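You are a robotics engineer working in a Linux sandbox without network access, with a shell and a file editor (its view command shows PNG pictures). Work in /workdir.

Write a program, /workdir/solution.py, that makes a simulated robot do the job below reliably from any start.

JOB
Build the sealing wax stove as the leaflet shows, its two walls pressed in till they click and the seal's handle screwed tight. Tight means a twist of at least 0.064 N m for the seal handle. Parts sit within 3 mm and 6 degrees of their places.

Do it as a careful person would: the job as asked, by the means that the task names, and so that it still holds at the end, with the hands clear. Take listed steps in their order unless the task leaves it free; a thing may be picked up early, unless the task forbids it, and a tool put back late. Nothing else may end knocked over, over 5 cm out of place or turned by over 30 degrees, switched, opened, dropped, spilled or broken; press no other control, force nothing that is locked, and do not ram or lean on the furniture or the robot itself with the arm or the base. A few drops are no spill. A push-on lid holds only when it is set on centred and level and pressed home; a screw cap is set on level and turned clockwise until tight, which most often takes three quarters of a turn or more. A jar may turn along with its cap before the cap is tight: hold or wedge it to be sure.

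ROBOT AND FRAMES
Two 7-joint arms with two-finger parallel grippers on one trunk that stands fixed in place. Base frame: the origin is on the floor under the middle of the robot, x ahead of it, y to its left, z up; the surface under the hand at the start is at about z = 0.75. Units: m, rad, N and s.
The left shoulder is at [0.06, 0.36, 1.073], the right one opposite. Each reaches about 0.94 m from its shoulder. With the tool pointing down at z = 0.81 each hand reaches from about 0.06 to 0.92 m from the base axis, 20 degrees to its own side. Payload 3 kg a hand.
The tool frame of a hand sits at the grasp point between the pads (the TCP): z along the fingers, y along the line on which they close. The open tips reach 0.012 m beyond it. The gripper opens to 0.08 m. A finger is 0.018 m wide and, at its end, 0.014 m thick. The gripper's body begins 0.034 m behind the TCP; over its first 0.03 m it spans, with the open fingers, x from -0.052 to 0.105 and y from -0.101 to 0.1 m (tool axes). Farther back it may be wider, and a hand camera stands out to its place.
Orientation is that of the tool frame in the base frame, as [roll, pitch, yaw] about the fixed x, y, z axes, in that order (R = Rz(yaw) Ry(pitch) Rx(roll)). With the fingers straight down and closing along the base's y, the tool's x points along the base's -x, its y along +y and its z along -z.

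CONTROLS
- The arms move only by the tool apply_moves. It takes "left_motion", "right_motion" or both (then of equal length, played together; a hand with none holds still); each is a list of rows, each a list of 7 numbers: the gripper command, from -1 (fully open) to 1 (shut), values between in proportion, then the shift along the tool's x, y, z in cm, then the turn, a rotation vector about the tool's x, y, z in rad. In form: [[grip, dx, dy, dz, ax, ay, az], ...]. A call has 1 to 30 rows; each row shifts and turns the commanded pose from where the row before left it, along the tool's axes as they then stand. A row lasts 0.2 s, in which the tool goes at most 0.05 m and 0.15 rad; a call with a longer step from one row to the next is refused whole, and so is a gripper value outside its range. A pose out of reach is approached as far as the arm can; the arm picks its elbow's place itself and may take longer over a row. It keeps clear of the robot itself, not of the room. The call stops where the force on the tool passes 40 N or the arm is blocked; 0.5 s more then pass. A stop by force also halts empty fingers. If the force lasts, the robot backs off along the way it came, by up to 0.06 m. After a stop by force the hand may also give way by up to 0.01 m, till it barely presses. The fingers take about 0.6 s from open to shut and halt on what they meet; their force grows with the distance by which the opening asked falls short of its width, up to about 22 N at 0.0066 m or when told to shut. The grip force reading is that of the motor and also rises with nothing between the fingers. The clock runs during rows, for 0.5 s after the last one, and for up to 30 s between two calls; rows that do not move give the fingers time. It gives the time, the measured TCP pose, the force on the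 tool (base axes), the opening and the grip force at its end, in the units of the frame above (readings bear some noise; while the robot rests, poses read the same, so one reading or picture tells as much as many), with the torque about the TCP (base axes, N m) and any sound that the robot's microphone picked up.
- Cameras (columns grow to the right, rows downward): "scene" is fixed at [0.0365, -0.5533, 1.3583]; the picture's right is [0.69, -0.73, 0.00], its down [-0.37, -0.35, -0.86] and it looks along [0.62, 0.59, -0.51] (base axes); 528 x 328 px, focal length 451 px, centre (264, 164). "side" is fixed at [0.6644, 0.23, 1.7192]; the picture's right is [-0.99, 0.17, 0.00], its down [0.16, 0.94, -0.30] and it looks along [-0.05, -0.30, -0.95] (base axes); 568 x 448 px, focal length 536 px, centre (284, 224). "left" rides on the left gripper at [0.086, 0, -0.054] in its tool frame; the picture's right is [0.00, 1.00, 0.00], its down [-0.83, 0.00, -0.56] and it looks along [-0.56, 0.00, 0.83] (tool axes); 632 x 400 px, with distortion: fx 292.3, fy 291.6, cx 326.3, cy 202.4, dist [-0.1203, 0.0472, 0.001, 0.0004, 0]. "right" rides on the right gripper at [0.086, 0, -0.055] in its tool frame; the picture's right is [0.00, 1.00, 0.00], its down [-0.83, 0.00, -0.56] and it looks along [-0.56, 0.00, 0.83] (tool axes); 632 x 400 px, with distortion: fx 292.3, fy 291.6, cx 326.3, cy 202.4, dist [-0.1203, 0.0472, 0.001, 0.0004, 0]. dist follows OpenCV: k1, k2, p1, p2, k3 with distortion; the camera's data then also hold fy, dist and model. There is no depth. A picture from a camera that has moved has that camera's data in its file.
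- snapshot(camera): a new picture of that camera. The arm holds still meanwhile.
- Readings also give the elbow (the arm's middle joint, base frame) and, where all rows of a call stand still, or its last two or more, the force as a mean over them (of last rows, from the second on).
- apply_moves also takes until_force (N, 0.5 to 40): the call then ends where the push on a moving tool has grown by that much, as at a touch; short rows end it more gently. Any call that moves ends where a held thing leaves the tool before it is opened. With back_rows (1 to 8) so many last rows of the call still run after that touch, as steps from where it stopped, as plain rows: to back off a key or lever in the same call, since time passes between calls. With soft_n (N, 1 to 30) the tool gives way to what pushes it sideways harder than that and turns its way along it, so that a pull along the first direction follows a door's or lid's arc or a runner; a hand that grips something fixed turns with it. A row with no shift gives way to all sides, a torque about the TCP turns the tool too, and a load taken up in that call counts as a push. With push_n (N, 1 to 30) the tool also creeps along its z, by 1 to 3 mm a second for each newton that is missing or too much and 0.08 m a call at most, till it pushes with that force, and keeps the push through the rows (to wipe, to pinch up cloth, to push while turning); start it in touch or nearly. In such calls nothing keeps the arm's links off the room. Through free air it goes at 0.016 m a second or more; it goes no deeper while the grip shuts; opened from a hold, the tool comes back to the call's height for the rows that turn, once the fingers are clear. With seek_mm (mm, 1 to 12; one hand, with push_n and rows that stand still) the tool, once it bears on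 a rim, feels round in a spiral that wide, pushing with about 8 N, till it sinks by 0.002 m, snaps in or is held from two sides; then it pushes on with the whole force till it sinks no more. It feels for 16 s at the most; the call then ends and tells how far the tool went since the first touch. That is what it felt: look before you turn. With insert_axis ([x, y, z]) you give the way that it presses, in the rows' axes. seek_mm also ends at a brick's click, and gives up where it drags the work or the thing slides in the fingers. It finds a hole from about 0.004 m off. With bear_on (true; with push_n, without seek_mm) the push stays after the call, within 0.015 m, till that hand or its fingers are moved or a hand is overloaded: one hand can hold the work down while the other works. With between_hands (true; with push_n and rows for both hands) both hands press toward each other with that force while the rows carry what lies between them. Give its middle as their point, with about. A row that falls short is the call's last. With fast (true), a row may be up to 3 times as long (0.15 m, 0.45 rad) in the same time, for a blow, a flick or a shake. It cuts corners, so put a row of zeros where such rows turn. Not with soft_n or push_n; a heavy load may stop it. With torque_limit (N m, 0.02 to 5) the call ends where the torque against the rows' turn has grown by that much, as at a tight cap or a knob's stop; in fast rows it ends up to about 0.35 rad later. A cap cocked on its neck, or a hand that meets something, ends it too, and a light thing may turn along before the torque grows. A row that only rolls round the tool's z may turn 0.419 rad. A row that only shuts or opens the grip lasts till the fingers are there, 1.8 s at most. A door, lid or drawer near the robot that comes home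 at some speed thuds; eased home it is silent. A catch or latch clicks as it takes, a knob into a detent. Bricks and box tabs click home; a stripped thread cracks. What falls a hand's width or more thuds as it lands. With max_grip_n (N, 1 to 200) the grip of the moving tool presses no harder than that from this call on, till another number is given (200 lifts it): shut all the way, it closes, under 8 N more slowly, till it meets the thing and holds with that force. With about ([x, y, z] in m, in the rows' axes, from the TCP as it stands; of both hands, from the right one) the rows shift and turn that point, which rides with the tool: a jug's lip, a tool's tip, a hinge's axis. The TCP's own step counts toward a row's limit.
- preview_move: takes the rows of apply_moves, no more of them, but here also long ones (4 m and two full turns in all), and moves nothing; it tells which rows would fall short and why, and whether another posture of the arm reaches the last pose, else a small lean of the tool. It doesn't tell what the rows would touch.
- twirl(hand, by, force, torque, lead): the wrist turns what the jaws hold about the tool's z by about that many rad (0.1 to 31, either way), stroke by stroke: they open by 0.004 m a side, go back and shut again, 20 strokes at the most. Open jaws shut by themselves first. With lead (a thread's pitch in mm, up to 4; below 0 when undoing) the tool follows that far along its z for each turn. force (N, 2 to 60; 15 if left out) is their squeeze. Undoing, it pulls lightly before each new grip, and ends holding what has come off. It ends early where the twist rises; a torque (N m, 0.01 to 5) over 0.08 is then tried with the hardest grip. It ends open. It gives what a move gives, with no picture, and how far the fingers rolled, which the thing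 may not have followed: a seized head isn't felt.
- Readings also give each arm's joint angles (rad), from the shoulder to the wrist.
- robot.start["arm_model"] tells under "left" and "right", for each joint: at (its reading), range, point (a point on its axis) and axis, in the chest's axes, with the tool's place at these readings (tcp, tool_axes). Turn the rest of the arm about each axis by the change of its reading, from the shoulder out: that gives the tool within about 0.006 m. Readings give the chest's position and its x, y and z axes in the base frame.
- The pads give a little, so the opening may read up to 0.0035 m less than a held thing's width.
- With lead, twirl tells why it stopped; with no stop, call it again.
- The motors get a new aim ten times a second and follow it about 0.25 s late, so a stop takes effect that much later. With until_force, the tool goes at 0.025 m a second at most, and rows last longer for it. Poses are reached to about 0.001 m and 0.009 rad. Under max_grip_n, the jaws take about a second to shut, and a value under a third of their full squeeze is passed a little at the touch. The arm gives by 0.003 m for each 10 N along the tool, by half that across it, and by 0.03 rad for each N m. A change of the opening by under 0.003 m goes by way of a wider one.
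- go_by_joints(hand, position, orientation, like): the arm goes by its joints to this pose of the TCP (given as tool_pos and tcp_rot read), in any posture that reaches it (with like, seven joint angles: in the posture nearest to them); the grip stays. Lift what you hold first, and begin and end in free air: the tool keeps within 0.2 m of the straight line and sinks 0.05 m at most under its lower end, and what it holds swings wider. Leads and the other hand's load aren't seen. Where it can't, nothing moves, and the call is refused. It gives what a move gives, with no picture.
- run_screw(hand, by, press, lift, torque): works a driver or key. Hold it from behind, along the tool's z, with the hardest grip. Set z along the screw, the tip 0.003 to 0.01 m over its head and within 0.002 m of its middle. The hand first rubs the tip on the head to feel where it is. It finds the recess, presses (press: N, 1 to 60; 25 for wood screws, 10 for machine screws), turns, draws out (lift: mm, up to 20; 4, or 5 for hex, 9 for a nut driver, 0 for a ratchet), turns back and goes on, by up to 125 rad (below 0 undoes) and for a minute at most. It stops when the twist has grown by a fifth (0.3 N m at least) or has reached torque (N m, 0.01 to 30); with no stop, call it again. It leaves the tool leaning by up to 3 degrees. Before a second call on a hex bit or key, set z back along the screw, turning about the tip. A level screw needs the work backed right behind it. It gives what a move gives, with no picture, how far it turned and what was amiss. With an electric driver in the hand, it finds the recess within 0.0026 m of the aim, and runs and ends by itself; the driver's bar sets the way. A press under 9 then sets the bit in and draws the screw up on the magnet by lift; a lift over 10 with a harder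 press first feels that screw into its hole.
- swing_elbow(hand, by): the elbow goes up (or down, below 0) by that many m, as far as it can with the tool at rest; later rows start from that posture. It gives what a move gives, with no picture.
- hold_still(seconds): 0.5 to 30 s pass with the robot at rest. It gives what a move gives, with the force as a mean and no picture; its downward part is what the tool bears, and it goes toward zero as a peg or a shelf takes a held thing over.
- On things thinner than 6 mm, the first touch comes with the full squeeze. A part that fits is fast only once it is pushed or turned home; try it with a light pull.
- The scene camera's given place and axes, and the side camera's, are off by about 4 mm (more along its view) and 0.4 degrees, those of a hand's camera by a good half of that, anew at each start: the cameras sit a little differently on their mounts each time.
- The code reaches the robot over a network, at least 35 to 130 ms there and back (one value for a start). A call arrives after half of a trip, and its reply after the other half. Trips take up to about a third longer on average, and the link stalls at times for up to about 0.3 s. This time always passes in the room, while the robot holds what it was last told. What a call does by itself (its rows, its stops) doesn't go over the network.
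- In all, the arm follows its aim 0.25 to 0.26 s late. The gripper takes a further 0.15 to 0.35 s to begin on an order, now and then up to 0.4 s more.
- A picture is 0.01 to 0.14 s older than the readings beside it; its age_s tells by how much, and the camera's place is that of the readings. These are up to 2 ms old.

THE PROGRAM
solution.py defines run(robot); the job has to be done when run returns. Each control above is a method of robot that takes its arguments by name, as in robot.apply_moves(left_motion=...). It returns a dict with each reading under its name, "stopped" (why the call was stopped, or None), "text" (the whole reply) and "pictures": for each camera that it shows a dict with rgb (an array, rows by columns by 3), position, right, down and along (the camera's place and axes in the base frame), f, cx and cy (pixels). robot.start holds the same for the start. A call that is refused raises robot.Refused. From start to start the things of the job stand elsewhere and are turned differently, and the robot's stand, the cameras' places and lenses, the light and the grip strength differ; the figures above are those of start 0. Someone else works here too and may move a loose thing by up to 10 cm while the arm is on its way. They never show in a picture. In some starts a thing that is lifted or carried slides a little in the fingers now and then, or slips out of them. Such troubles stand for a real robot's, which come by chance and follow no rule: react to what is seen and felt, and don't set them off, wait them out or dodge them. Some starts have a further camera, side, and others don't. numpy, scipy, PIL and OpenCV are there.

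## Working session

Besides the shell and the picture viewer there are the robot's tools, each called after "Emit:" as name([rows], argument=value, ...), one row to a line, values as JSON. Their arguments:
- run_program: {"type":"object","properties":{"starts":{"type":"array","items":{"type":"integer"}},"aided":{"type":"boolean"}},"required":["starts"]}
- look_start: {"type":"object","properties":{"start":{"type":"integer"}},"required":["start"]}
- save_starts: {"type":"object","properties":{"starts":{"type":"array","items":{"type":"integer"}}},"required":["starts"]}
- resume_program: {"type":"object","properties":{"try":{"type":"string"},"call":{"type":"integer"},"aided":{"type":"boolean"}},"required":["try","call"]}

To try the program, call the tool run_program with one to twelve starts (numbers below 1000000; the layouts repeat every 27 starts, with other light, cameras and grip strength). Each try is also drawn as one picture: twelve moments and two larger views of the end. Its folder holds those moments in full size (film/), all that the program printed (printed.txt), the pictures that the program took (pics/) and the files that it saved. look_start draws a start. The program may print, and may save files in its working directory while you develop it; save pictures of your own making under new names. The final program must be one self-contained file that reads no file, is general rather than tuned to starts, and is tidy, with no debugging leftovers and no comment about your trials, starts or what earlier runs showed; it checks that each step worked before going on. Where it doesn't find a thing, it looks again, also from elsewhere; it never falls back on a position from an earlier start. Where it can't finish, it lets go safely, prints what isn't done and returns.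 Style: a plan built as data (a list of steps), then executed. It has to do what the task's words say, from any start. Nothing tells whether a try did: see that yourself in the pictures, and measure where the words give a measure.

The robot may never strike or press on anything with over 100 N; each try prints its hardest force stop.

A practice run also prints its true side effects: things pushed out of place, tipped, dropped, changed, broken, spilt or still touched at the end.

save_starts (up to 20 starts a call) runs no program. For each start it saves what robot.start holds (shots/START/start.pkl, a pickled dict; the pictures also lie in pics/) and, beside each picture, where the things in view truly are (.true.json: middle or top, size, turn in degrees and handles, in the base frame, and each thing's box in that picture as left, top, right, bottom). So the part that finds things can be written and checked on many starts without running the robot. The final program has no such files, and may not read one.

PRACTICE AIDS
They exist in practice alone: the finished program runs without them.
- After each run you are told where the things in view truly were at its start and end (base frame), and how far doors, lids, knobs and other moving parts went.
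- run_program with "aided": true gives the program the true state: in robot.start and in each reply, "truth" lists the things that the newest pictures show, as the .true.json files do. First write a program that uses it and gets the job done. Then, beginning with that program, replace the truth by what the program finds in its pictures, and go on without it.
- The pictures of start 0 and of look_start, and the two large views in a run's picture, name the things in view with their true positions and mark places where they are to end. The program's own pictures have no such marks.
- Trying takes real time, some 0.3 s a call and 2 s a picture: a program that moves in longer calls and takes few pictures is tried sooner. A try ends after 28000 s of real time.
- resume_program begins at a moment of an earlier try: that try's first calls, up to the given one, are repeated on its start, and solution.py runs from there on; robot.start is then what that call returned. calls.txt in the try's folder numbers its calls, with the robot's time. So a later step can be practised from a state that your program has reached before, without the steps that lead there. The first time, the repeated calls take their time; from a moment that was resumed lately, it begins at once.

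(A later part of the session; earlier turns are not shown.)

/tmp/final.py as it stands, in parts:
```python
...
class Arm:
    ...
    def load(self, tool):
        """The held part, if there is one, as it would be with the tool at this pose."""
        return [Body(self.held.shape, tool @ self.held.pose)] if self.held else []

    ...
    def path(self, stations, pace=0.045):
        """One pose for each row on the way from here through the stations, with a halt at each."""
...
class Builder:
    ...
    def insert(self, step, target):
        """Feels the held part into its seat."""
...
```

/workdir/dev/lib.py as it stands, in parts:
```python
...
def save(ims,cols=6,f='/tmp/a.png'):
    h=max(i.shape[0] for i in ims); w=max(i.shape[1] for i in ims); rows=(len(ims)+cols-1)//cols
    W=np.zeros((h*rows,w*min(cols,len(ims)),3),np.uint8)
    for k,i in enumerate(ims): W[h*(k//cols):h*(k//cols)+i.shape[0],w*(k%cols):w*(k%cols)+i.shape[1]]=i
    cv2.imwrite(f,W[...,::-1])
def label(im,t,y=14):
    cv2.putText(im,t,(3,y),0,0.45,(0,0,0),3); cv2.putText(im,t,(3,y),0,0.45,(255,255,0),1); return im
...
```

Emit:
run_program(starts=[108,109,110,111,112,113,114,115,116])

```text
start 108: the program ran to its end; ended at 578 s after 301 calls; force stops 0; side effects: none; picture: runs/029_start108/film.png
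truly, at the start (base frame, m): stone slab middle [0.657, -0.094, 0.769], turned -167.0 degrees; tea light middle [0.614, -0.253, 0.767], turned 112.0 degrees; hob plate middle [0.584, 0.203, 0.769], turned -88.0 degrees; melting pan middle [0.55, 0.045, 0.769], turned -169.0 degrees; wax bead pot middle [0.677, -0.256, 0.773], turned -41.0 degrees; six-sided seal head middle [0.529, -0.207, 0.766], turned -144.0 degrees; side wall middle [0.694, 0.236, 0.788], turned -88.0 degrees; side wall middle [0.695, 0.176, 0.788], turned -88.0 degrees; seal handle middle [0.737, -0.354, 0.781], turned -7.0 degrees; blue project board middle [0.645, -0.001, 0.759], turned -88.0 degrees; index card middle [0.84, 0.24, 0.751], turned -87.0 degrees
truly, at the end (base frame, m): stone slab middle [0.656, -0.094, 0.769], turned -167.0 degrees; tea light middle [0.697, -0.084, 0.781], turned 97.0 degrees; hob plate middle [0.697, -0.084, 0.824], turned -167.0 degrees; melting pan middle [0.693, -0.072, 0.825], turned -166.0 degrees; wax bead pot middle [0.602, -0.131, 0.787], turned -45.0 degrees; six-sided seal head middle [0.59, -0.085, 0.784], turned -167.0 degrees; side wall middle [0.661, -0.093, 0.799], turned -167.0 degrees; side wall middle [0.733, -0.076, 0.799], turned 13.0 degrees; seal handle middle [0.59, -0.085, 0.818], turned -12.0 degrees
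truly, parts that move: print key slides from 0 (shut) to 2 (open) mm: -0 at the start, -0 to -0 on the way, -0 at the end
The stove is built.

start 109: the program ran to its end; ended at 672 s after 345 calls; force stops 0; side effects: none; picture: runs/029_start109/film.png
truly, at the start (base frame, m): stone slab middle [0.457, 0.128, 0.769], turned 94.0 degrees; tea light middle [0.377, -0.051, 0.763], turned -170.0 degrees; hob plate middle [0.434, 0.294, 0.769], turned -88.0 degrees; melting pan middle [0.579, 0.059, 0.769], turned -120.0 degrees; wax bead pot middle [0.498, -0.166, 0.773], turned 170.0 degrees; six-sided seal head middle [0.447, -0.228, 0.761], turned 139.0 degrees; side wall middle [0.543, 0.327, 0.788], turned -88.0 degrees; side wall middle [0.545, 0.267, 0.788], turned -88.0 degrees; seal handle middle [0.525, -0.116, 0.79], turned 93.0 degrees; index card middle [0.69, 0.34, 0.751], turned -87.0 degrees; wax stove leaflet middle [0.735, 0.06, 0.883], turned -90.0 degrees; blue project board middle [0.496, 0.091, 0.759], turned -88.0 degrees; pond sticker pack middle [0.811, -0.379, 0.769], turned -135.0 degrees; lilac sticker pack middle [0.811, -0.382, 0.769], turned -135.0 degrees; night sticker pack middle [0.814, -0.385, 0.771], turned -135.0 degrees; tulip sticker pack middle [0.816, -0.392, 0.776], turned -135.0 degrees
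truly, at the end (base frame, m): stone slab middle [0.456, 0.128, 0.769], turned 95.0 degrees; tea light middle [0.459, 0.086, 0.781], turned -159.0 degrees; hob plate middle [0.459, 0.086, 0.824], turned -85.0 degrees; melting pan middle [0.472, 0.088, 0.825], turned 95.0 degrees; wax bead pot middle [0.426, 0.188, 0.787], turned -56.0 degrees; six-sided seal head middle [0.475, 0.192, 0.784], turned 154.0 degrees; side wall middle [0.456, 0.123, 0.799], turned -86.0 degrees; side wall middle [0.462, 0.049, 0.799], turned -85.0 degrees; seal handle middle [0.475, 0.192, 0.818], turned 79.0 degrees
truly, parts that move: print key slides from 0 (shut) to 2 (open) mm: -0 at the start, -0 to -0 on the way, -0 at the end
Trying again, as the hob did not come up with the hand.
The stove is built.

start 110: the program ran to its end; ended at 629 s after 318 calls; force stops 0; side effects: none; picture: runs/029_start110/film.png
truly, at the start (base frame, m): stone slab middle [0.556, -0.072, 0.769], turned -98.0 degrees; tea light middle [0.394, -0.085, 0.765], turned -28.0 degrees; hob plate middle [0.456, 0.091, 0.769], turned -91.0 degrees; melting pan middle [0.463, -0.369, 0.769], turned 13.0 degrees; wax bead pot middle [0.443, -0.181, 0.773], turned -34.0 degrees; six-sided seal head middle [0.374, -0.004, 0.761], turned -128.0 degrees; side wall middle [0.567, 0.12, 0.788], turned -91.0 degrees; side wall middle [0.566, 0.06, 0.788], turned -91.0 degrees; seal handle middle [0.53, -0.324, 0.79], turned -161.0 degrees; index card middle [0.69, 0.14, 0.751], turned -87.0 degrees; wax stove leaflet middle [0.735, -0.14, 0.883], turned -90.0 degrees; index card middle [0.81, 0.14, 0.751], turned -90.0 degrees; blue project board middle [0.51, -0.114, 0.759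], turned -91.0 degrees
truly, at the end (base frame, m): stone slab middle [0.553, -0.071, 0.769], turned -96.0 degrees; tea light middle [0.558, -0.029, 0.781], turned -11.0 degrees; hob plate middle [0.558, -0.029, 0.824], turned -96.0 degrees; melting pan middle [0.545, -0.028, 0.825], turned -97.0 degrees; wax bead pot middle [0.57, -0.135, 0.787], turned -86.0 degrees; six-sided seal head middle [0.522, -0.13, 0.784], turned -97.0 degrees; side wall middle [0.562, 0.007, 0.799], turned -97.0 degrees; side wall middle [0.554, -0.066, 0.799], turned -96.0 degrees; seal handle middle [0.522, -0.13, 0.818], turned -160.0 degrees
The stove is built.

start 111: the program ran to its end; ended at 620 s after 313 calls; force stops 0; side effects: none; picture: runs/029_start111/film.png
truly, at the start (base frame, m): stone slab middle [0.67, 0.107, 0.769], turned -41.0 degrees; tea light middle [0.525, 0.082, 0.767], turned -121.0 degrees; hob plate middle [0.463, 0.159, 0.769], turned -45.0 degrees; melting pan middle [0.745, -0.22, 0.764], turned 37.0 degrees; wax bead pot middle [0.605, -0.08, 0.769], turned 114.0 degrees; six-sided seal head middle [0.847, -0.062, 0.77], turned 94.0 degrees; side wall middle [0.52, 0.258, 0.788], turned -45.0 degrees; side wall middle [0.562, 0.216, 0.788], turned -45.0 degrees; seal handle middle [0.825, -0.262, 0.781], turned 176.0 degrees; index card middle [0.601, 0.375, 0.751], turned -42.0 degrees; blue project board middle [0.647, 0.053, 0.759], turned -45.0 degrees; index card middle [0.686, 0.46, 0.751], turned -45.0 degrees
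truly, at the end (base frame, m): stone slab middle [0.669, 0.107, 0.769], turned -41.0 degrees; tea light middle [0.638, 0.135, 0.781], turned -49.0 degrees; hob plate middle [0.638, 0.135, 0.824], turned -41.0 degrees; melting pan middle [0.629, 0.126, 0.825], turned -42.0 degrees; wax bead pot middle [0.732, 0.084, 0.787], turned 91.0 degrees; six-sided seal head middle [0.7, 0.048, 0.784], turned 140.0 degrees; side wall middle [0.61, 0.159, 0.799], turned -41.0 degrees; side wall middle [0.666, 0.11, 0.799], turned -41.0 degrees; seal handle middle [0.7, 0.048, 0.818], turned 180.0 degrees; index card middle [0.601, 0.375, 0.751], turned -42.0 degrees
truly, parts that move: wax warmer switch slides from 0 (shut) to 12 (open) mm: 0 at the start, 0 to 0 on the way, 0 at the end; print key slides from 0 (shut) to 2 (open) mm: -0 at the start, -0 to -0 on the way, -0 at the end
The stove is built.

start 112: the program ran to its end; ended at 564 s after 312 calls; force stops 0; side effects: none; picture: runs/029_start112/film.png
truly, at the start (base frame, m): stone slab middle [0.575, -0.07, 0.769], turned -90.0 degrees; tea light middle [0.441, -0.035, 0.767], turned -45.0 degrees; hob plate middle [0.49, 0.135, 0.769], turned -90.0 degrees; melting pan middle [0.615, -0.333, 0.769], turned -153.0 degrees; wax bead pot middle [0.507, -0.257, 0.773], turned -173.0 degrees; six-sided seal head middle [0.517, -0.366, 0.761], turned 156.0 degrees; side wall middle [0.6, 0.165, 0.788], turned -90.0 degrees; side wall middle [0.6, 0.105, 0.788], turned -90.0 degrees; seal handle middle [0.416, -0.27, 0.781], turned -88.0 degrees; wax stove leaflet middle [0.783, -0.131, 0.883], turned -93.0 degrees; blue project board middle [0.545, -0.07, 0.759], turned -90.0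 degrees; index card middle [0.74, 0.19, 0.751], turned -87.0 degrees; index card middle [0.86, 0.19, 0.751], turned -90.0 degrees
truly, at the end (base frame, m): stone slab middle [0.575, -0.07, 0.769], turned -90.0 degrees; tea light middle [0.575, -0.028, 0.781], turned -36.0 degrees; hob plate middle [0.575, -0.028, 0.824], turned -90.0 degrees; melting pan middle [0.562, -0.029, 0.825], turned -89.0 degrees; wax bead pot middle [0.599, -0.133, 0.787], turned 139.0 degrees; six-sided seal head middle [0.551, -0.132, 0.784], turned -149.0 degrees; side wall middle [0.575, -0.065, 0.799], turned -90.0 degrees; side wall middle [0.575, 0.009, 0.799], turned -90.0 degrees; seal handle middle [0.551, -0.132, 0.818], turned -92.0 degrees
The stove is built.

start 113: the program ran to its end; ended at 714 s after 412 calls; force stops 0; side effects: none; picture: runs/029_start113/film.png
truly, at the start (base frame, m): stone slab middle [0.59, -0.112, 0.769], turned -91.0 degrees; tea light middle [0.455, -0.069, 0.767], turned -164.0 degrees; hob plate middle [0.508, 0.094, 0.769], turned -91.0 degrees; melting pan middle [0.578, -0.285, 0.769], turned -77.0 degrees; wax bead pot middle [0.564, -0.374, 0.773], turned 43.0 degrees; six-sided seal head middle [0.618, -0.476, 0.761], turned -14.0 degrees; side wall middle [0.618, 0.123, 0.788], turned -91.0 degrees; side wall middle [0.617, 0.063, 0.788], turned -91.0 degrees; seal handle middle [0.504, -0.185, 0.79], turned -178.0 degrees; wax stove leaflet middle [0.785, -0.14, 0.883], turned -90.0 degrees; blue project board middle [0.56, -0.112, 0.759], turned -91.0 degrees; index card middle [0.74, 0.14, 0.751], turned -87.0 degrees; index card middle [0.86, 0.14, 0.751], turned -90.0 degrees
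truly, at the end (base frame, m): stone slab middle [0.59, -0.112, 0.769], turned -91.0 degrees; tea light middle [0.59, -0.07, 0.781], turned -162.0 degrees; hob plate middle [0.591, -0.071, 0.824], turned -91.0 degrees; melting pan middle [0.578, -0.07, 0.825], turned -91.0 degrees; wax bead pot middle [0.613, -0.175, 0.787], turned 14.0 degrees; six-sided seal head middle [0.566, -0.174, 0.784], turned -34.0 degrees; side wall middle [0.59, -0.107, 0.799], turned -91.0 degrees; side wall middle [0.591, -0.033, 0.799], turned -90.0 degrees; seal handle middle [0.566, -0.174, 0.818], turned 21.0 degrees
truly, parts that move: print key slides from 0 (shut) to 2 (open) mm: -0 at the start, -0 to -0 on the way, -0 at the end; printer power switch slides from 0 (shut) to 12 (open) mm: 0 at the start, 0 to 0 on the way, 0 at the end
Trying again, as the right hand was stopped in row 7 (right hand): the held thing left the tool; the commanded pose is now the measured one.
Trying again, as the right hand was stopped in row 7 (right hand): the held thing left the tool; the commanded pose is now the measured one.
The stove is built.

start 114: the program ran to its end; ended at 498 s after 375 calls; force stops 0; side effects: stove beads on the floor; picture: runs/029_start114/film.png
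truly, at the start (base frame, m): stone slab middle [0.625, -0.05, 0.769], turned -88.0 degrees; tea light middle [0.595, -0.296, 0.767], turned 102.0 degrees; hob plate middle [0.534, 0.152, 0.769], turned -88.0 degrees; melting pan middle [0.505, -0.101, 0.769], turned -92.0 degrees; wax bead pot middle [0.481, -0.328, 0.769], turned -126.0 degrees; six-sided seal head middle [0.544, -0.268, 0.77], turned -77.0 degrees; side wall middle [0.643, 0.185, 0.788], turned -88.0 degrees; side wall middle [0.645, 0.125, 0.788], turned -88.0 degrees; seal handle middle [0.528, -0.03, 0.79], turned 168.0 degrees; blue project board middle [0.595, -0.051, 0.759], turned -88.0 degrees; wax stove leaflet middle [0.835, -0.09, 0.883], turned -90.0 degrees; index card middle [0.79, 0.19, 0.751], turned -87.0 degrees
truly, at the end (base frame, m): stone slab middle [0.623, -0.053, 0.769], turned -88.0 degrees; tea light middle [0.622, -0.011, 0.781], turned 99.0 degrees; hob plate middle [0.622, -0.01, 0.824], turned -88.0 degrees; melting pan middle [0.61, -0.011, 0.825], turned -88.0 degrees; wax bead pot middle [0.261, -0.211, 0.014], turned -47.0 degrees; six-sided seal head middle [0.544, -0.268, 0.77], turned -77.0 degrees; side wall middle [0.623, -0.048, 0.799], turned -88.0 degrees; side wall middle [0.621, 0.026, 0.799], turned -88.0 degrees; seal handle middle [0.528, -0.03, 0.79], turned 168.0 degrees
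Trying again, as the right hand was stopped in row 8 (right hand): the held thing left the tool; the commanded pose is now the measured one.
Trying again, as the pot is not to be seen.
Trying again, as the pot is not to be seen.
Stopped: trying again does not help. Not done: pot, seal head, seal handle.

start 115: the program ran to its end; ended at 600 s after 322 calls; force stops 0; side effects: none; picture: runs/029_start115/film.png
truly, at the start (base frame, m): stone slab middle [0.635, -0.009, 0.769], turned -90.0 degrees; tea light middle [0.486, 0.056, 0.764], turned -52.0 degrees; hob plate middle [0.551, 0.196, 0.769], turned -90.0 degrees; melting pan middle [0.575, -0.225, 0.769], turned -89.0 degrees; wax bead pot middle [0.679, -0.158, 0.773], turned -116.0 degrees; six-sided seal head middle [0.471, -0.264, 0.761], turned -103.0 degrees; side wall middle [0.662, 0.225, 0.788], turned -90.0 degrees; side wall middle [0.661, 0.165, 0.788], turned -90.0 degrees; seal handle middle [0.519, -0.039, 0.79], turned 18.0 degrees; index card middle [0.79, 0.24, 0.751], turned -87.0 degrees; blue project board middle [0.605, -0.009, 0.759], turned -90.0 degrees; wax stove leaflet middle [0.835, -0.04, 0.883], turned -90.0 degrees
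truly, at the end (base frame, m): stone slab middle [0.635, -0.01, 0.769], turned -90.0 degrees; tea light middle [0.635, 0.032, 0.781], turned -54.0 degrees; hob plate middle [0.635, 0.032, 0.824], turned -90.0 degrees; melting pan middle [0.623, 0.032, 0.825], turned -91.0 degrees; wax bead pot middle [0.659, -0.071, 0.787], turned -13.0 degrees; six-sided seal head middle [0.611, -0.072, 0.784], turned -150.0 degrees; side wall middle [0.635, -0.005, 0.799], turned -90.0 degrees; side wall middle [0.635, 0.069, 0.799], turned -90.0 degrees; seal handle middle [0.611, -0.072, 0.818], turned 11.0 degrees
The stove is built.

start 116: the program ran to its end; ended at 714 s after 394 calls; force stops 0; side effects: none; picture: runs/029_start116/film.png
truly, at the start (base frame, m): stone slab middle [0.534, -0.104, 0.769], turned 9.0 degrees; tea light middle [0.643, -0.201, 0.767], turned 171.0 degrees; hob plate middle [0.494, 0.147, 0.769], turned -89.0 degrees; melting pan middle [0.525, -0.25, 0.769], turned -10.0 degrees; wax bead pot middle [0.409, -0.271, 0.766], turned 93.0 degrees; six-sided seal head middle [0.41, -0.219, 0.76], turned 150.0 degrees; side wall middle [0.603, 0.178, 0.788], turned -89.0 degrees; side wall middle [0.604, 0.118, 0.788], turned -89.0 degrees; seal handle middle [0.543, -0.315, 0.79], turned -89.0 degrees; blue project board middle [0.551, -0.057, 0.759], turned -89.0 degrees; index card middle [0.74, 0.19, 0.751], turned -87.0 degrees; wax stove leaflet middle [0.785, -0.09, 0.883], turned -90.0 degrees
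truly, at the end (base frame, m): stone slab middle [0.534, -0.104, 0.769], turned 9.0 degrees; tea light middle [0.493, -0.11, 0.781], turned 159.0 degrees; hob plate middle [0.492, -0.11, 0.824], turned -171.0 degrees; melting pan middle [0.493, -0.122, 0.825], turned 10.0 degrees; wax bead pot middle [0.591, -0.069, 0.787], turned -98.0 degrees; six-sided seal head middle [0.599, -0.117, 0.784], turned 69.0 degrees; side wall middle [0.529, -0.104, 0.799], turned -171.0 degrees; side wall middle [0.456, -0.116, 0.799], turned -171.0 degrees; seal handle middle [0.599, -0.117, 0.818], turned -93.0 degrees
The stove is built.
```

View /workdir/runs/029_start114/film.png

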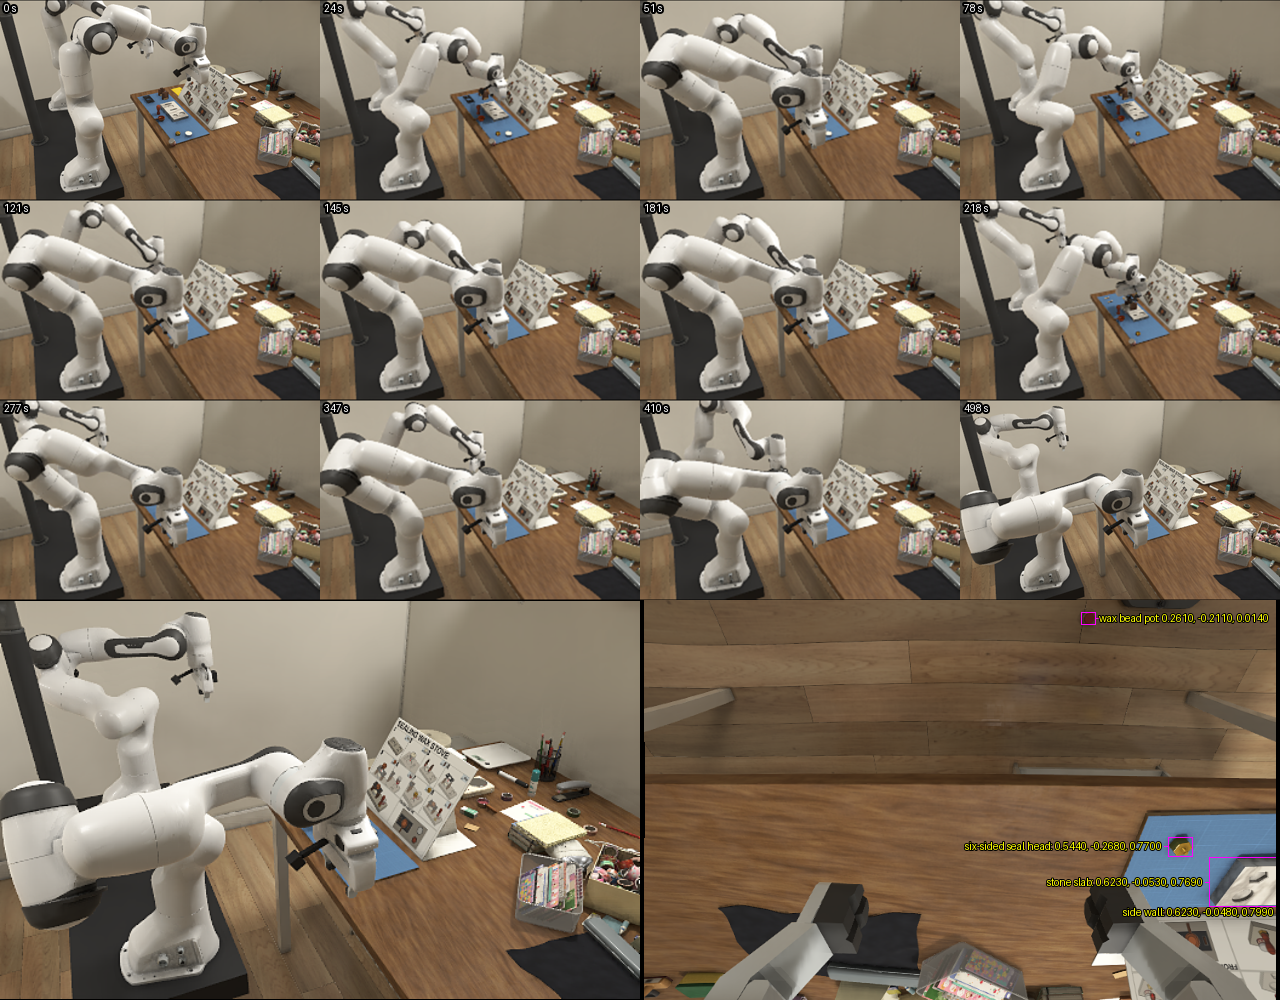

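```bash
cd /workdir; ls runs/029_start114 | head; grep -n "left the tool" runs/029_start114/calls.txt runs/029_start113/calls.txt runs/029_start109/calls.txt | cut -c1-250; head -c 1200 runs/029_start114/calls.txt; ls runs/029_start114/film runs/029_start114/pics | head -40
```

```text
calls.txt
film
film.png
pics
printed.txt
solution.py
1 3.3 s apply_moves
2 3.4 s preview_move
3 5.0 s apply_moves
4 5.0 s snapshot
5 5.2 s preview_move
6 6.9 s apply_moves
7 7.0 s snapshot
8 10.8 s apply_moves
9 10.9 s preview_move
10 13.1 s apply_moves
11 13.2 s snapshot
12 13.3 s preview_move
13 15.1 s apply_moves
14 15.2 s snapshot
15 15.3 s preview_move
16 17.1 s apply_moves
17 17.2 s snapshot
18 18.7 s preview_move
19 21.1 s apply_moves
20 21.2 s snapshot
21 21.3 s preview_move
22 23.7 s apply_moves
23 23.8 s snapshot
24 23.9 s preview_move
25 26.2 s apply_moves
26 26.3 s snapshot
27 30.4 s apply_moves
28 30.4 s preview_move
29 34.6 s apply_moves
30 34.7 s snapshot
31 34.8 s preview_move
32 37.2 s apply_moves
33 37.3 s snapshot
34 37.4 s preview_move
35 39.8 s apply_moves
36 39.9 s snapshot
37 50.7 s preview_move
38 53.1 s apply_moves
39 53.2 s snapshot
40 53.3 s preview_move
41 55.1 s apply_moves
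42 55.1 s snapshot
43 59.5 s apply_moves
44 59.6 s preview_move
45 63.0 s apply_moves
46 63.0 s snapshot
47 63.2 s preview_move
48 65.2 s apply_moves
49 65.2 s snapshot
50 65.7 s preview_move
51 68.3 s apply_moves
52 69.5 s apply_moves
53 69.6 s snapshot
54 71.7 s apply_moves
55 73.4 s apply_moves
56 75.4 s apply_moves
57 75.5 s previeruns/029_start114/film:
00_0s.png
01_24s.png
02_51s.png
03_78s.png
04_121s.png
05_145s.png
06_181s.png
07_218s.png
08_277s.png
09_347s.png
10_410s.png
11_498s.png

runs/029_start114/pics:
000_left.json
000_left.png
000_right.json
000_right.png
000_scene.json
000_scene.png
000_side.json
000_side.png
004_left.json
004_left.png
008_left.json
008_left.png
013_right.json
013_right.png
016_right.json
016_right.png
020_right.json
020_right.png
023_right.json
023_right.png
027_right.json
027_right.png
030_right.json
030_right.png
035_left.json
```

```bash
cd /workdir; sed -n 165,200p runs/029_start114/calls.txt | tr '\n' ';'; ls runs/029_start114/pics | grep png | tr '\n' ' ' | cut -c1-1500; cat dev/slips.py | head -40; cat dev/lib.py | head -70
```

```text
165 231.6 s snapshot;166 236.6 s apply_moves;167 236.7 s preview_move;168 240.6 s apply_moves;169 240.7 s snapshot;170 240.9 s preview_move;171 242.6 s apply_moves;172 242.7 s snapshot;173 243.6 s preview_move;174 246.1 s apply_moves;175 247.3 s apply_moves;176 247.4 s snapshot;177 249.9 s apply_moves;178 251.7 s apply_moves;179 253.6 s apply_moves;180 253.7 s preview_move;181 256.1 s apply_moves;182 256.2 s snapshot;183 258.1 s apply_moves;184 258.2 s snapshot;185 260.0 s apply_moves;186 261.1 s apply_moves;187 263.7 s apply_moves;188 265.1 s apply_moves;189 266.9 s apply_moves;190 267.0 s preview_move;191 269.2 s apply_moves;192 269.2 s snapshot;193 269.4 s preview_move;194 271.1 s apply_moves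;195 271.2 s snapshot;196 277.2 s apply_moves;197 277.4 s preview_move;198 280.2 s apply_moves;199 280.2 s snapshot;200 280.4 s preview_move;000_left.png 000_right.png 000_scene.png 000_side.png 004_left.png 008_left.png 013_right.png 016_right.png 020_right.png 023_right.png 027_right.png 030_right.png 035_left.png 039_left.png 042_left.png 046_left.png 049_left.png 054_right.png 058_right.png 062_right.png 070_right.png 072_right.png 084_right.png 088_right.png 093_left.png 096_left.png 100_left.png 109_left.png 111_left.png 120_left.png 124_left.png 127_left.png 130_left.png 135_left.png 142_left.png 144_left.png 154_left.png 157_left.png 162_right.png 165_right.png 170_right.png 176_right.png 179_right.png 187_right.png 191_right.png 195_left.png 198_left.png 203_left.png 209_left.png 211_left.png 220_left.png 223_left.png 228_right.png 231_right.png 235_right.png 245_right.png 248_right.png 251_right.png 255_right.png 259_left.png 262_left.png 266_right.png 270_right.png 273_right.png 277_left.png 280_left.png 283_left.png 287_left.png 290_left.png 293_left.png 297_right.png 300_right.png 303_right.png 308_left.png 311_left.png 314_left.png 317_left.png 320_left.png 324_left.png 328_right.png 331_right.png 334_right.png 338_left.png 342_left.png 346_right.png 349_right.png 352_right.png 356_left.png 359_left.png 363_left.png 366_left.png 369_left.png 372_left.png 376_right.png 379_right.png 383_right.png 387_left.png 390_left.png 393_left.png 396_left.png 399_left.png 403_left.png 407_right.png 410_right.png 413_right.png 
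import glob,re,sys
n=0;picks=0
for d in sorted(sum([glob.glob('/workdir/runs/%s*'%r) for r in sys.argv[1:]],[])):
    try: L=open(d+'/log.txt').read().split('\n')
    except: continue
    n+=1; part=None; out=[]
    for l in L:
        m=re.match(r'\s*([\d.]+) c(\d+) s(\d+) (.*)',l)
        if not m: continue
        t,c,s,r=m.groups(); t=float(t)
        if r.startswith('PICK'): part=re.match(r'PICK (.*?) (left|right)',r).group(1).split()[-1]; picks+=1; t0=None;loads=0
        if 'max_grip_n' in r and part and t0 is None: t0=t
        if r.strip().startswith('load'):
            loads+=1; mv=re.search(r'moved \[([^\]]*)\]',r)
            if mv and max(abs(float(x)) for x in mv.group(1).split())>2.6: out.append('%s:slid%s@%.0fs'%(part,[round(float(x)) for x in mv.group(1).split()],t-(t0 or t)))
        if 'left the tool' in r and part: out.append('%s:OUT@%.1fs L%d z%s'%(part,t-(t0 or t),loads,(re.findall(r' z(\d+)',r) or ['?'])[0]))
    if out: print(d.split('/')[-1].replace('start',''),' '.join(out)[:230])
print(n,picks)
import sys, pickle, json, glob, time, types
sys.path.insert(0,'/workdir/src'); sys.path.insert(0,'/workdir')
from f_lookout import *
np.set_printoptions(precision=2,suppress=True,linewidth=170)
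FIX={'left':pose(np.array([-0.06,1.27,0.37])/1e3,np.array([-1.38,4.16,-7.62])/1e3),'right':pose(np.array([.19,3.43,4.65])/1e3,np.array([4.94,6.23,-8.31])/1e3)}
def old(run,names):
    out=[]
    for n in names:
        r=pickle.load(open(f'/workdir/runs/{run}/{n}.pkl','rb')); side,p=list(r['pictures'].items())[0]
        T=np.eye(4); T[:3,3],T[:3,:3]=r['tool']
        arm=types.SimpleNamespace(tool=T,width=r['last'][side+'_gripper_width'] if 'last' in r else 0.08,mount=FIX[side],side=side)
        out.append(View(p,arm))
    return out
def draw(v,bodies,scene=(),size=310,span=None,gamma=0.7,dots=True):
    b=bodies[0]; c=v.project(b.middle); d=length(v.camera[:3,3]-b.middle); s=(span or 2.3*b.shape.radius)/d*v.focal[0]
    M=np.array([[s/size,0,c[0]-s/2],[0,s/size,c[1]-s/2]])
    im=cv2.warpAffine(v.rgb,M,(size,size),flags=cv2.INTER_CUBIC|cv2.WARP_INVERSE_MAP)
    im=(255*(im/255.)**gamma).astype(np.uint8)
    for b,col in zip(bodies,[(0,255,0),(255,0,255),(255,255,0),(0,255,255)]*5):
        if not dots: break
        for q in (v.project(carry(b.pose,v.outline(b,list(scene))[:,0]))-M[:,2])*size/s:
            cv2.circle(im,(int(round(q[0])),int(round(q[1]))),1,col,-1)
    return im
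def save(ims,cols=6,f='/tmp/a.png'):
    h=max(i.shape[0] for i in ims); w=max(i.shape[1] for i in ims); rows=(len(ims)+cols-1)//cols
    W=np.zeros((h*rows,w*min(cols,len(ims)),3),np.uint8)
    for k,i in enumerate(ims): W[h*(k//cols):h*(k//cols)+i.shape[0],w*(k%cols):w*(k%cols)+i.shape[1]]=i
    cv2.imwrite(f,W[...,::-1])
def label(im,t,y=14):
    cv2.putText(im,t,(3,y),0,0.45,(0,0,0),3); cv2.putText(im,t,(3,y),0,0.45,(255,255,0),1); return im
def desc(P):
    return '(%.1f %.1f %.1f) tilt %.1f yaw %.1f'%(*(P[:3,3]*1000),angle_between(P[:3,2],Z)/DEG,math.atan2(P[1,0],P[0,0])/DEG)
def snap(run,n,mount=None):
    r=pickle.load(open(f'/workdir/runs/{run}/snap{n:03d}.pkl','rb')); side=r['side']; l=r['last']
    T=pose(l[side+'_tool_pos']); T[:3,:3]=Rotation.from_euler('xyz',l[side+'_tcp_rot']).as_matrix()
    if mount is None:
        fs=sorted(glob.glob(f'/workdir/runs/{run}/state*.pkl')); mount=pickle.load(open(fs[0],'rb'))['mounts'][side=='right'] if fs else np.eye(4)
    v=View(r['picture'],types.SimpleNamespace(tool=T,width=l[side+'_gripper_width'],mount=mount,side=side,load=lambda t:[])); v.truth=r['truth']; return v
def state(run,c):
    st=pickle.load(open(f'/workdir/runs/{run}/state{c:03d}.pkl','rb')); sh=dict(table=TABLE,board=BOARD,rests=RESTS,rails=RAILS,slab=SLAB,leaflet=LEAFLET)
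    st['bodies']={n:Body(sh[n] if n in sh else KINDS[n].shape,p) for n,p in st['bodies'].items()}; return st
def crop(v,point,span,size=420,gamma=0.6):
    c=v.project(np.array(point)); s=span/length(v.camera[:3,3]-point)*v.focal[0]
    im=cv2.warpAffine(v.rgb,np.array([[s/size,0,c[0]-s/2],[0,s/size,c[1]-s/2]]),(size,size),flags=cv2.INTER_CUBIC|cv2.WARP_INVERSE_MAP)
    return (255*(im/255.)**gamma).astype(np.uint8)
def pic(run,n,side,mount=None,width=0.08):
    """a view from the pics/ folder of a try; the tool is taken from the nominal camera place"""
    f=f'/workdir/runs/{run}/pics/{n:03d}_{side}'; p=json.load(open(f+'.json')); p['rgb']=cv2.imread(f+'.png')[...,::-1].copy()
    C=pose(p['position']); C[:3,:3]=Rotation.from_matrix(np.transpose([p['right'],p['down'],p['along']])).as_matrix()
    E=pose((0.086,0,-0.054)); E[:3,:3]=Rotation.from_matrix(np.transpose([[0,1,0],[-.83,0,-.56],[-.56,0,.83]])).as_matrix()
    arm=types.SimpleNamespace(tool=C@inverse(E),width=width,mount=np.eye(4) if mount is None else mount,side=side,load=lambda t:[])
    return View(p,arm)
```

```bash
cd /workdir/dev; cat > /tmp/v.py <<'E'
import sys; sys.path.insert(0,'/workdir/dev')
from lib import *
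ims=[]
for n in (228,231,235,245,248,251):
    im=cv2.imread(f'/workdir/runs/029_start114/pics/{n:03d}_right.png')[...,::-1].copy()
    p=json.load(open(f'/workdir/runs/029_start114/pics/{n:03d}_right.json'))
    ims.append(label(cv2.resize(im,(474,300)),'%d %s'%(n,np.round(p['position'],3))))
save(ims,3)
E
python /tmp/v.py; sed -n 196,225p ../runs/029_start114/calls.txt | tr '\n' ';'; cd ..; python dev/slips.py 02 | tail -50
```

```text
196 277.2 s apply_moves;197 277.4 s preview_move;198 280.2 s apply_moves;199 280.2 s snapshot;200 280.4 s preview_move;201 282.1 s apply_moves;202 282.2 s snapshot;203 283.1 s preview_move;204 286.4 s apply_moves;205 287.6 s apply_moves;206 287.6 s snapshot;207 290.5 s apply_moves;208 292.1 s apply_moves;209 294.0 s apply_moves;210 294.1 s preview_move;211 296.2 s apply_moves;212 298.0 s apply_moves;213 298.1 s preview_move;214 299.9 s apply_moves;215 300.0 s snapshot;216 300.1 s preview_move;217 301.9 s apply_moves;218 302.0 s snapshot;219 303.1 s preview_move;220 305.5 s apply_moves;221 305.6 s snapshot;222 305.7 s preview_move;223 309.3 s apply_moves;224 309.4 s snapshot;225 313.6 s apply_moves;020_2 hob:slid[-3, 0, 1]@5s pan:OUT@4.2s L0 z868 pan:OUT@4.2s L0 z?
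020_6 wall:slid[-1, 0, 23]@5s wall:OUT@3.9s L0 z893 wall:OUT@3.9s L0 z? wall:OUT@2.4s L0 z798 wall:slid[-5, -1, 3]@12s wall:slid[2, 1, -6]@36s
020_7 pan:slid[0, 0, 4]@5s
021_39 hob:slid[0, -1, 6]@7s pan:slid[-2, 0, 4]@5s handle:OUT@4.2s L0 z896 handle:OUT@5.9s L0 z?
021_47 wall:slid[0, 2, 12]@5s
021_48 pan:slid[-4, -1, 8]@7s
021_53 pot:OUT@2.3s L0 z793
022_27 light:slid[-1, 0, 6]@5s light:OUT@9.2s L1 z813
022_51 wall:OUT@4.8s L0 z892 wall:OUT@6.6s L0 z? hob:OUT@5.5s L0 z860 hob:OUT@8.4s L0 z? pan:OUT@4.2s L0 z867 pan:OUT@7.1s L0 z?
024_54 pan:slid[-2, 0, 5]@4s
025_59 wall:slid[-4, 0, 25]@4s head:OUT@5.7s L0 z875 head:OUT@7.5s L0 z?
025_60 handle:slid[-1, 0, 17]@4s
026_72 pot:OUT@3.9s L0 z870 pot:OUT@6.9s L0 z?
026_77 pan:OUT@4.4s L0 z873 pan:OUT@7.4s L0 z? pan:slid[0, 0, 6]@6s
027_83 handle:OUT@3.4s L0 z833 handle:OUT@4.2s L0 z833
027_85 hob:slid[0, 0, 4]@5s head:OUT@5.7s L0 z874 head:OUT@7.5s L0 z?
027_86 wall:slid[-3, 1, 20]@4s hob:OUT@2.4s L0 z799
028_84 hob:OUT@1.3s L0 z788
028_95 hob:OUT@1.3s L0 z789 hob:OUT@8.6s L2 z844
028_96 hob:OUT@3.9s L0 z861 hob:OUT@6.9s L0 z?
66 521
```

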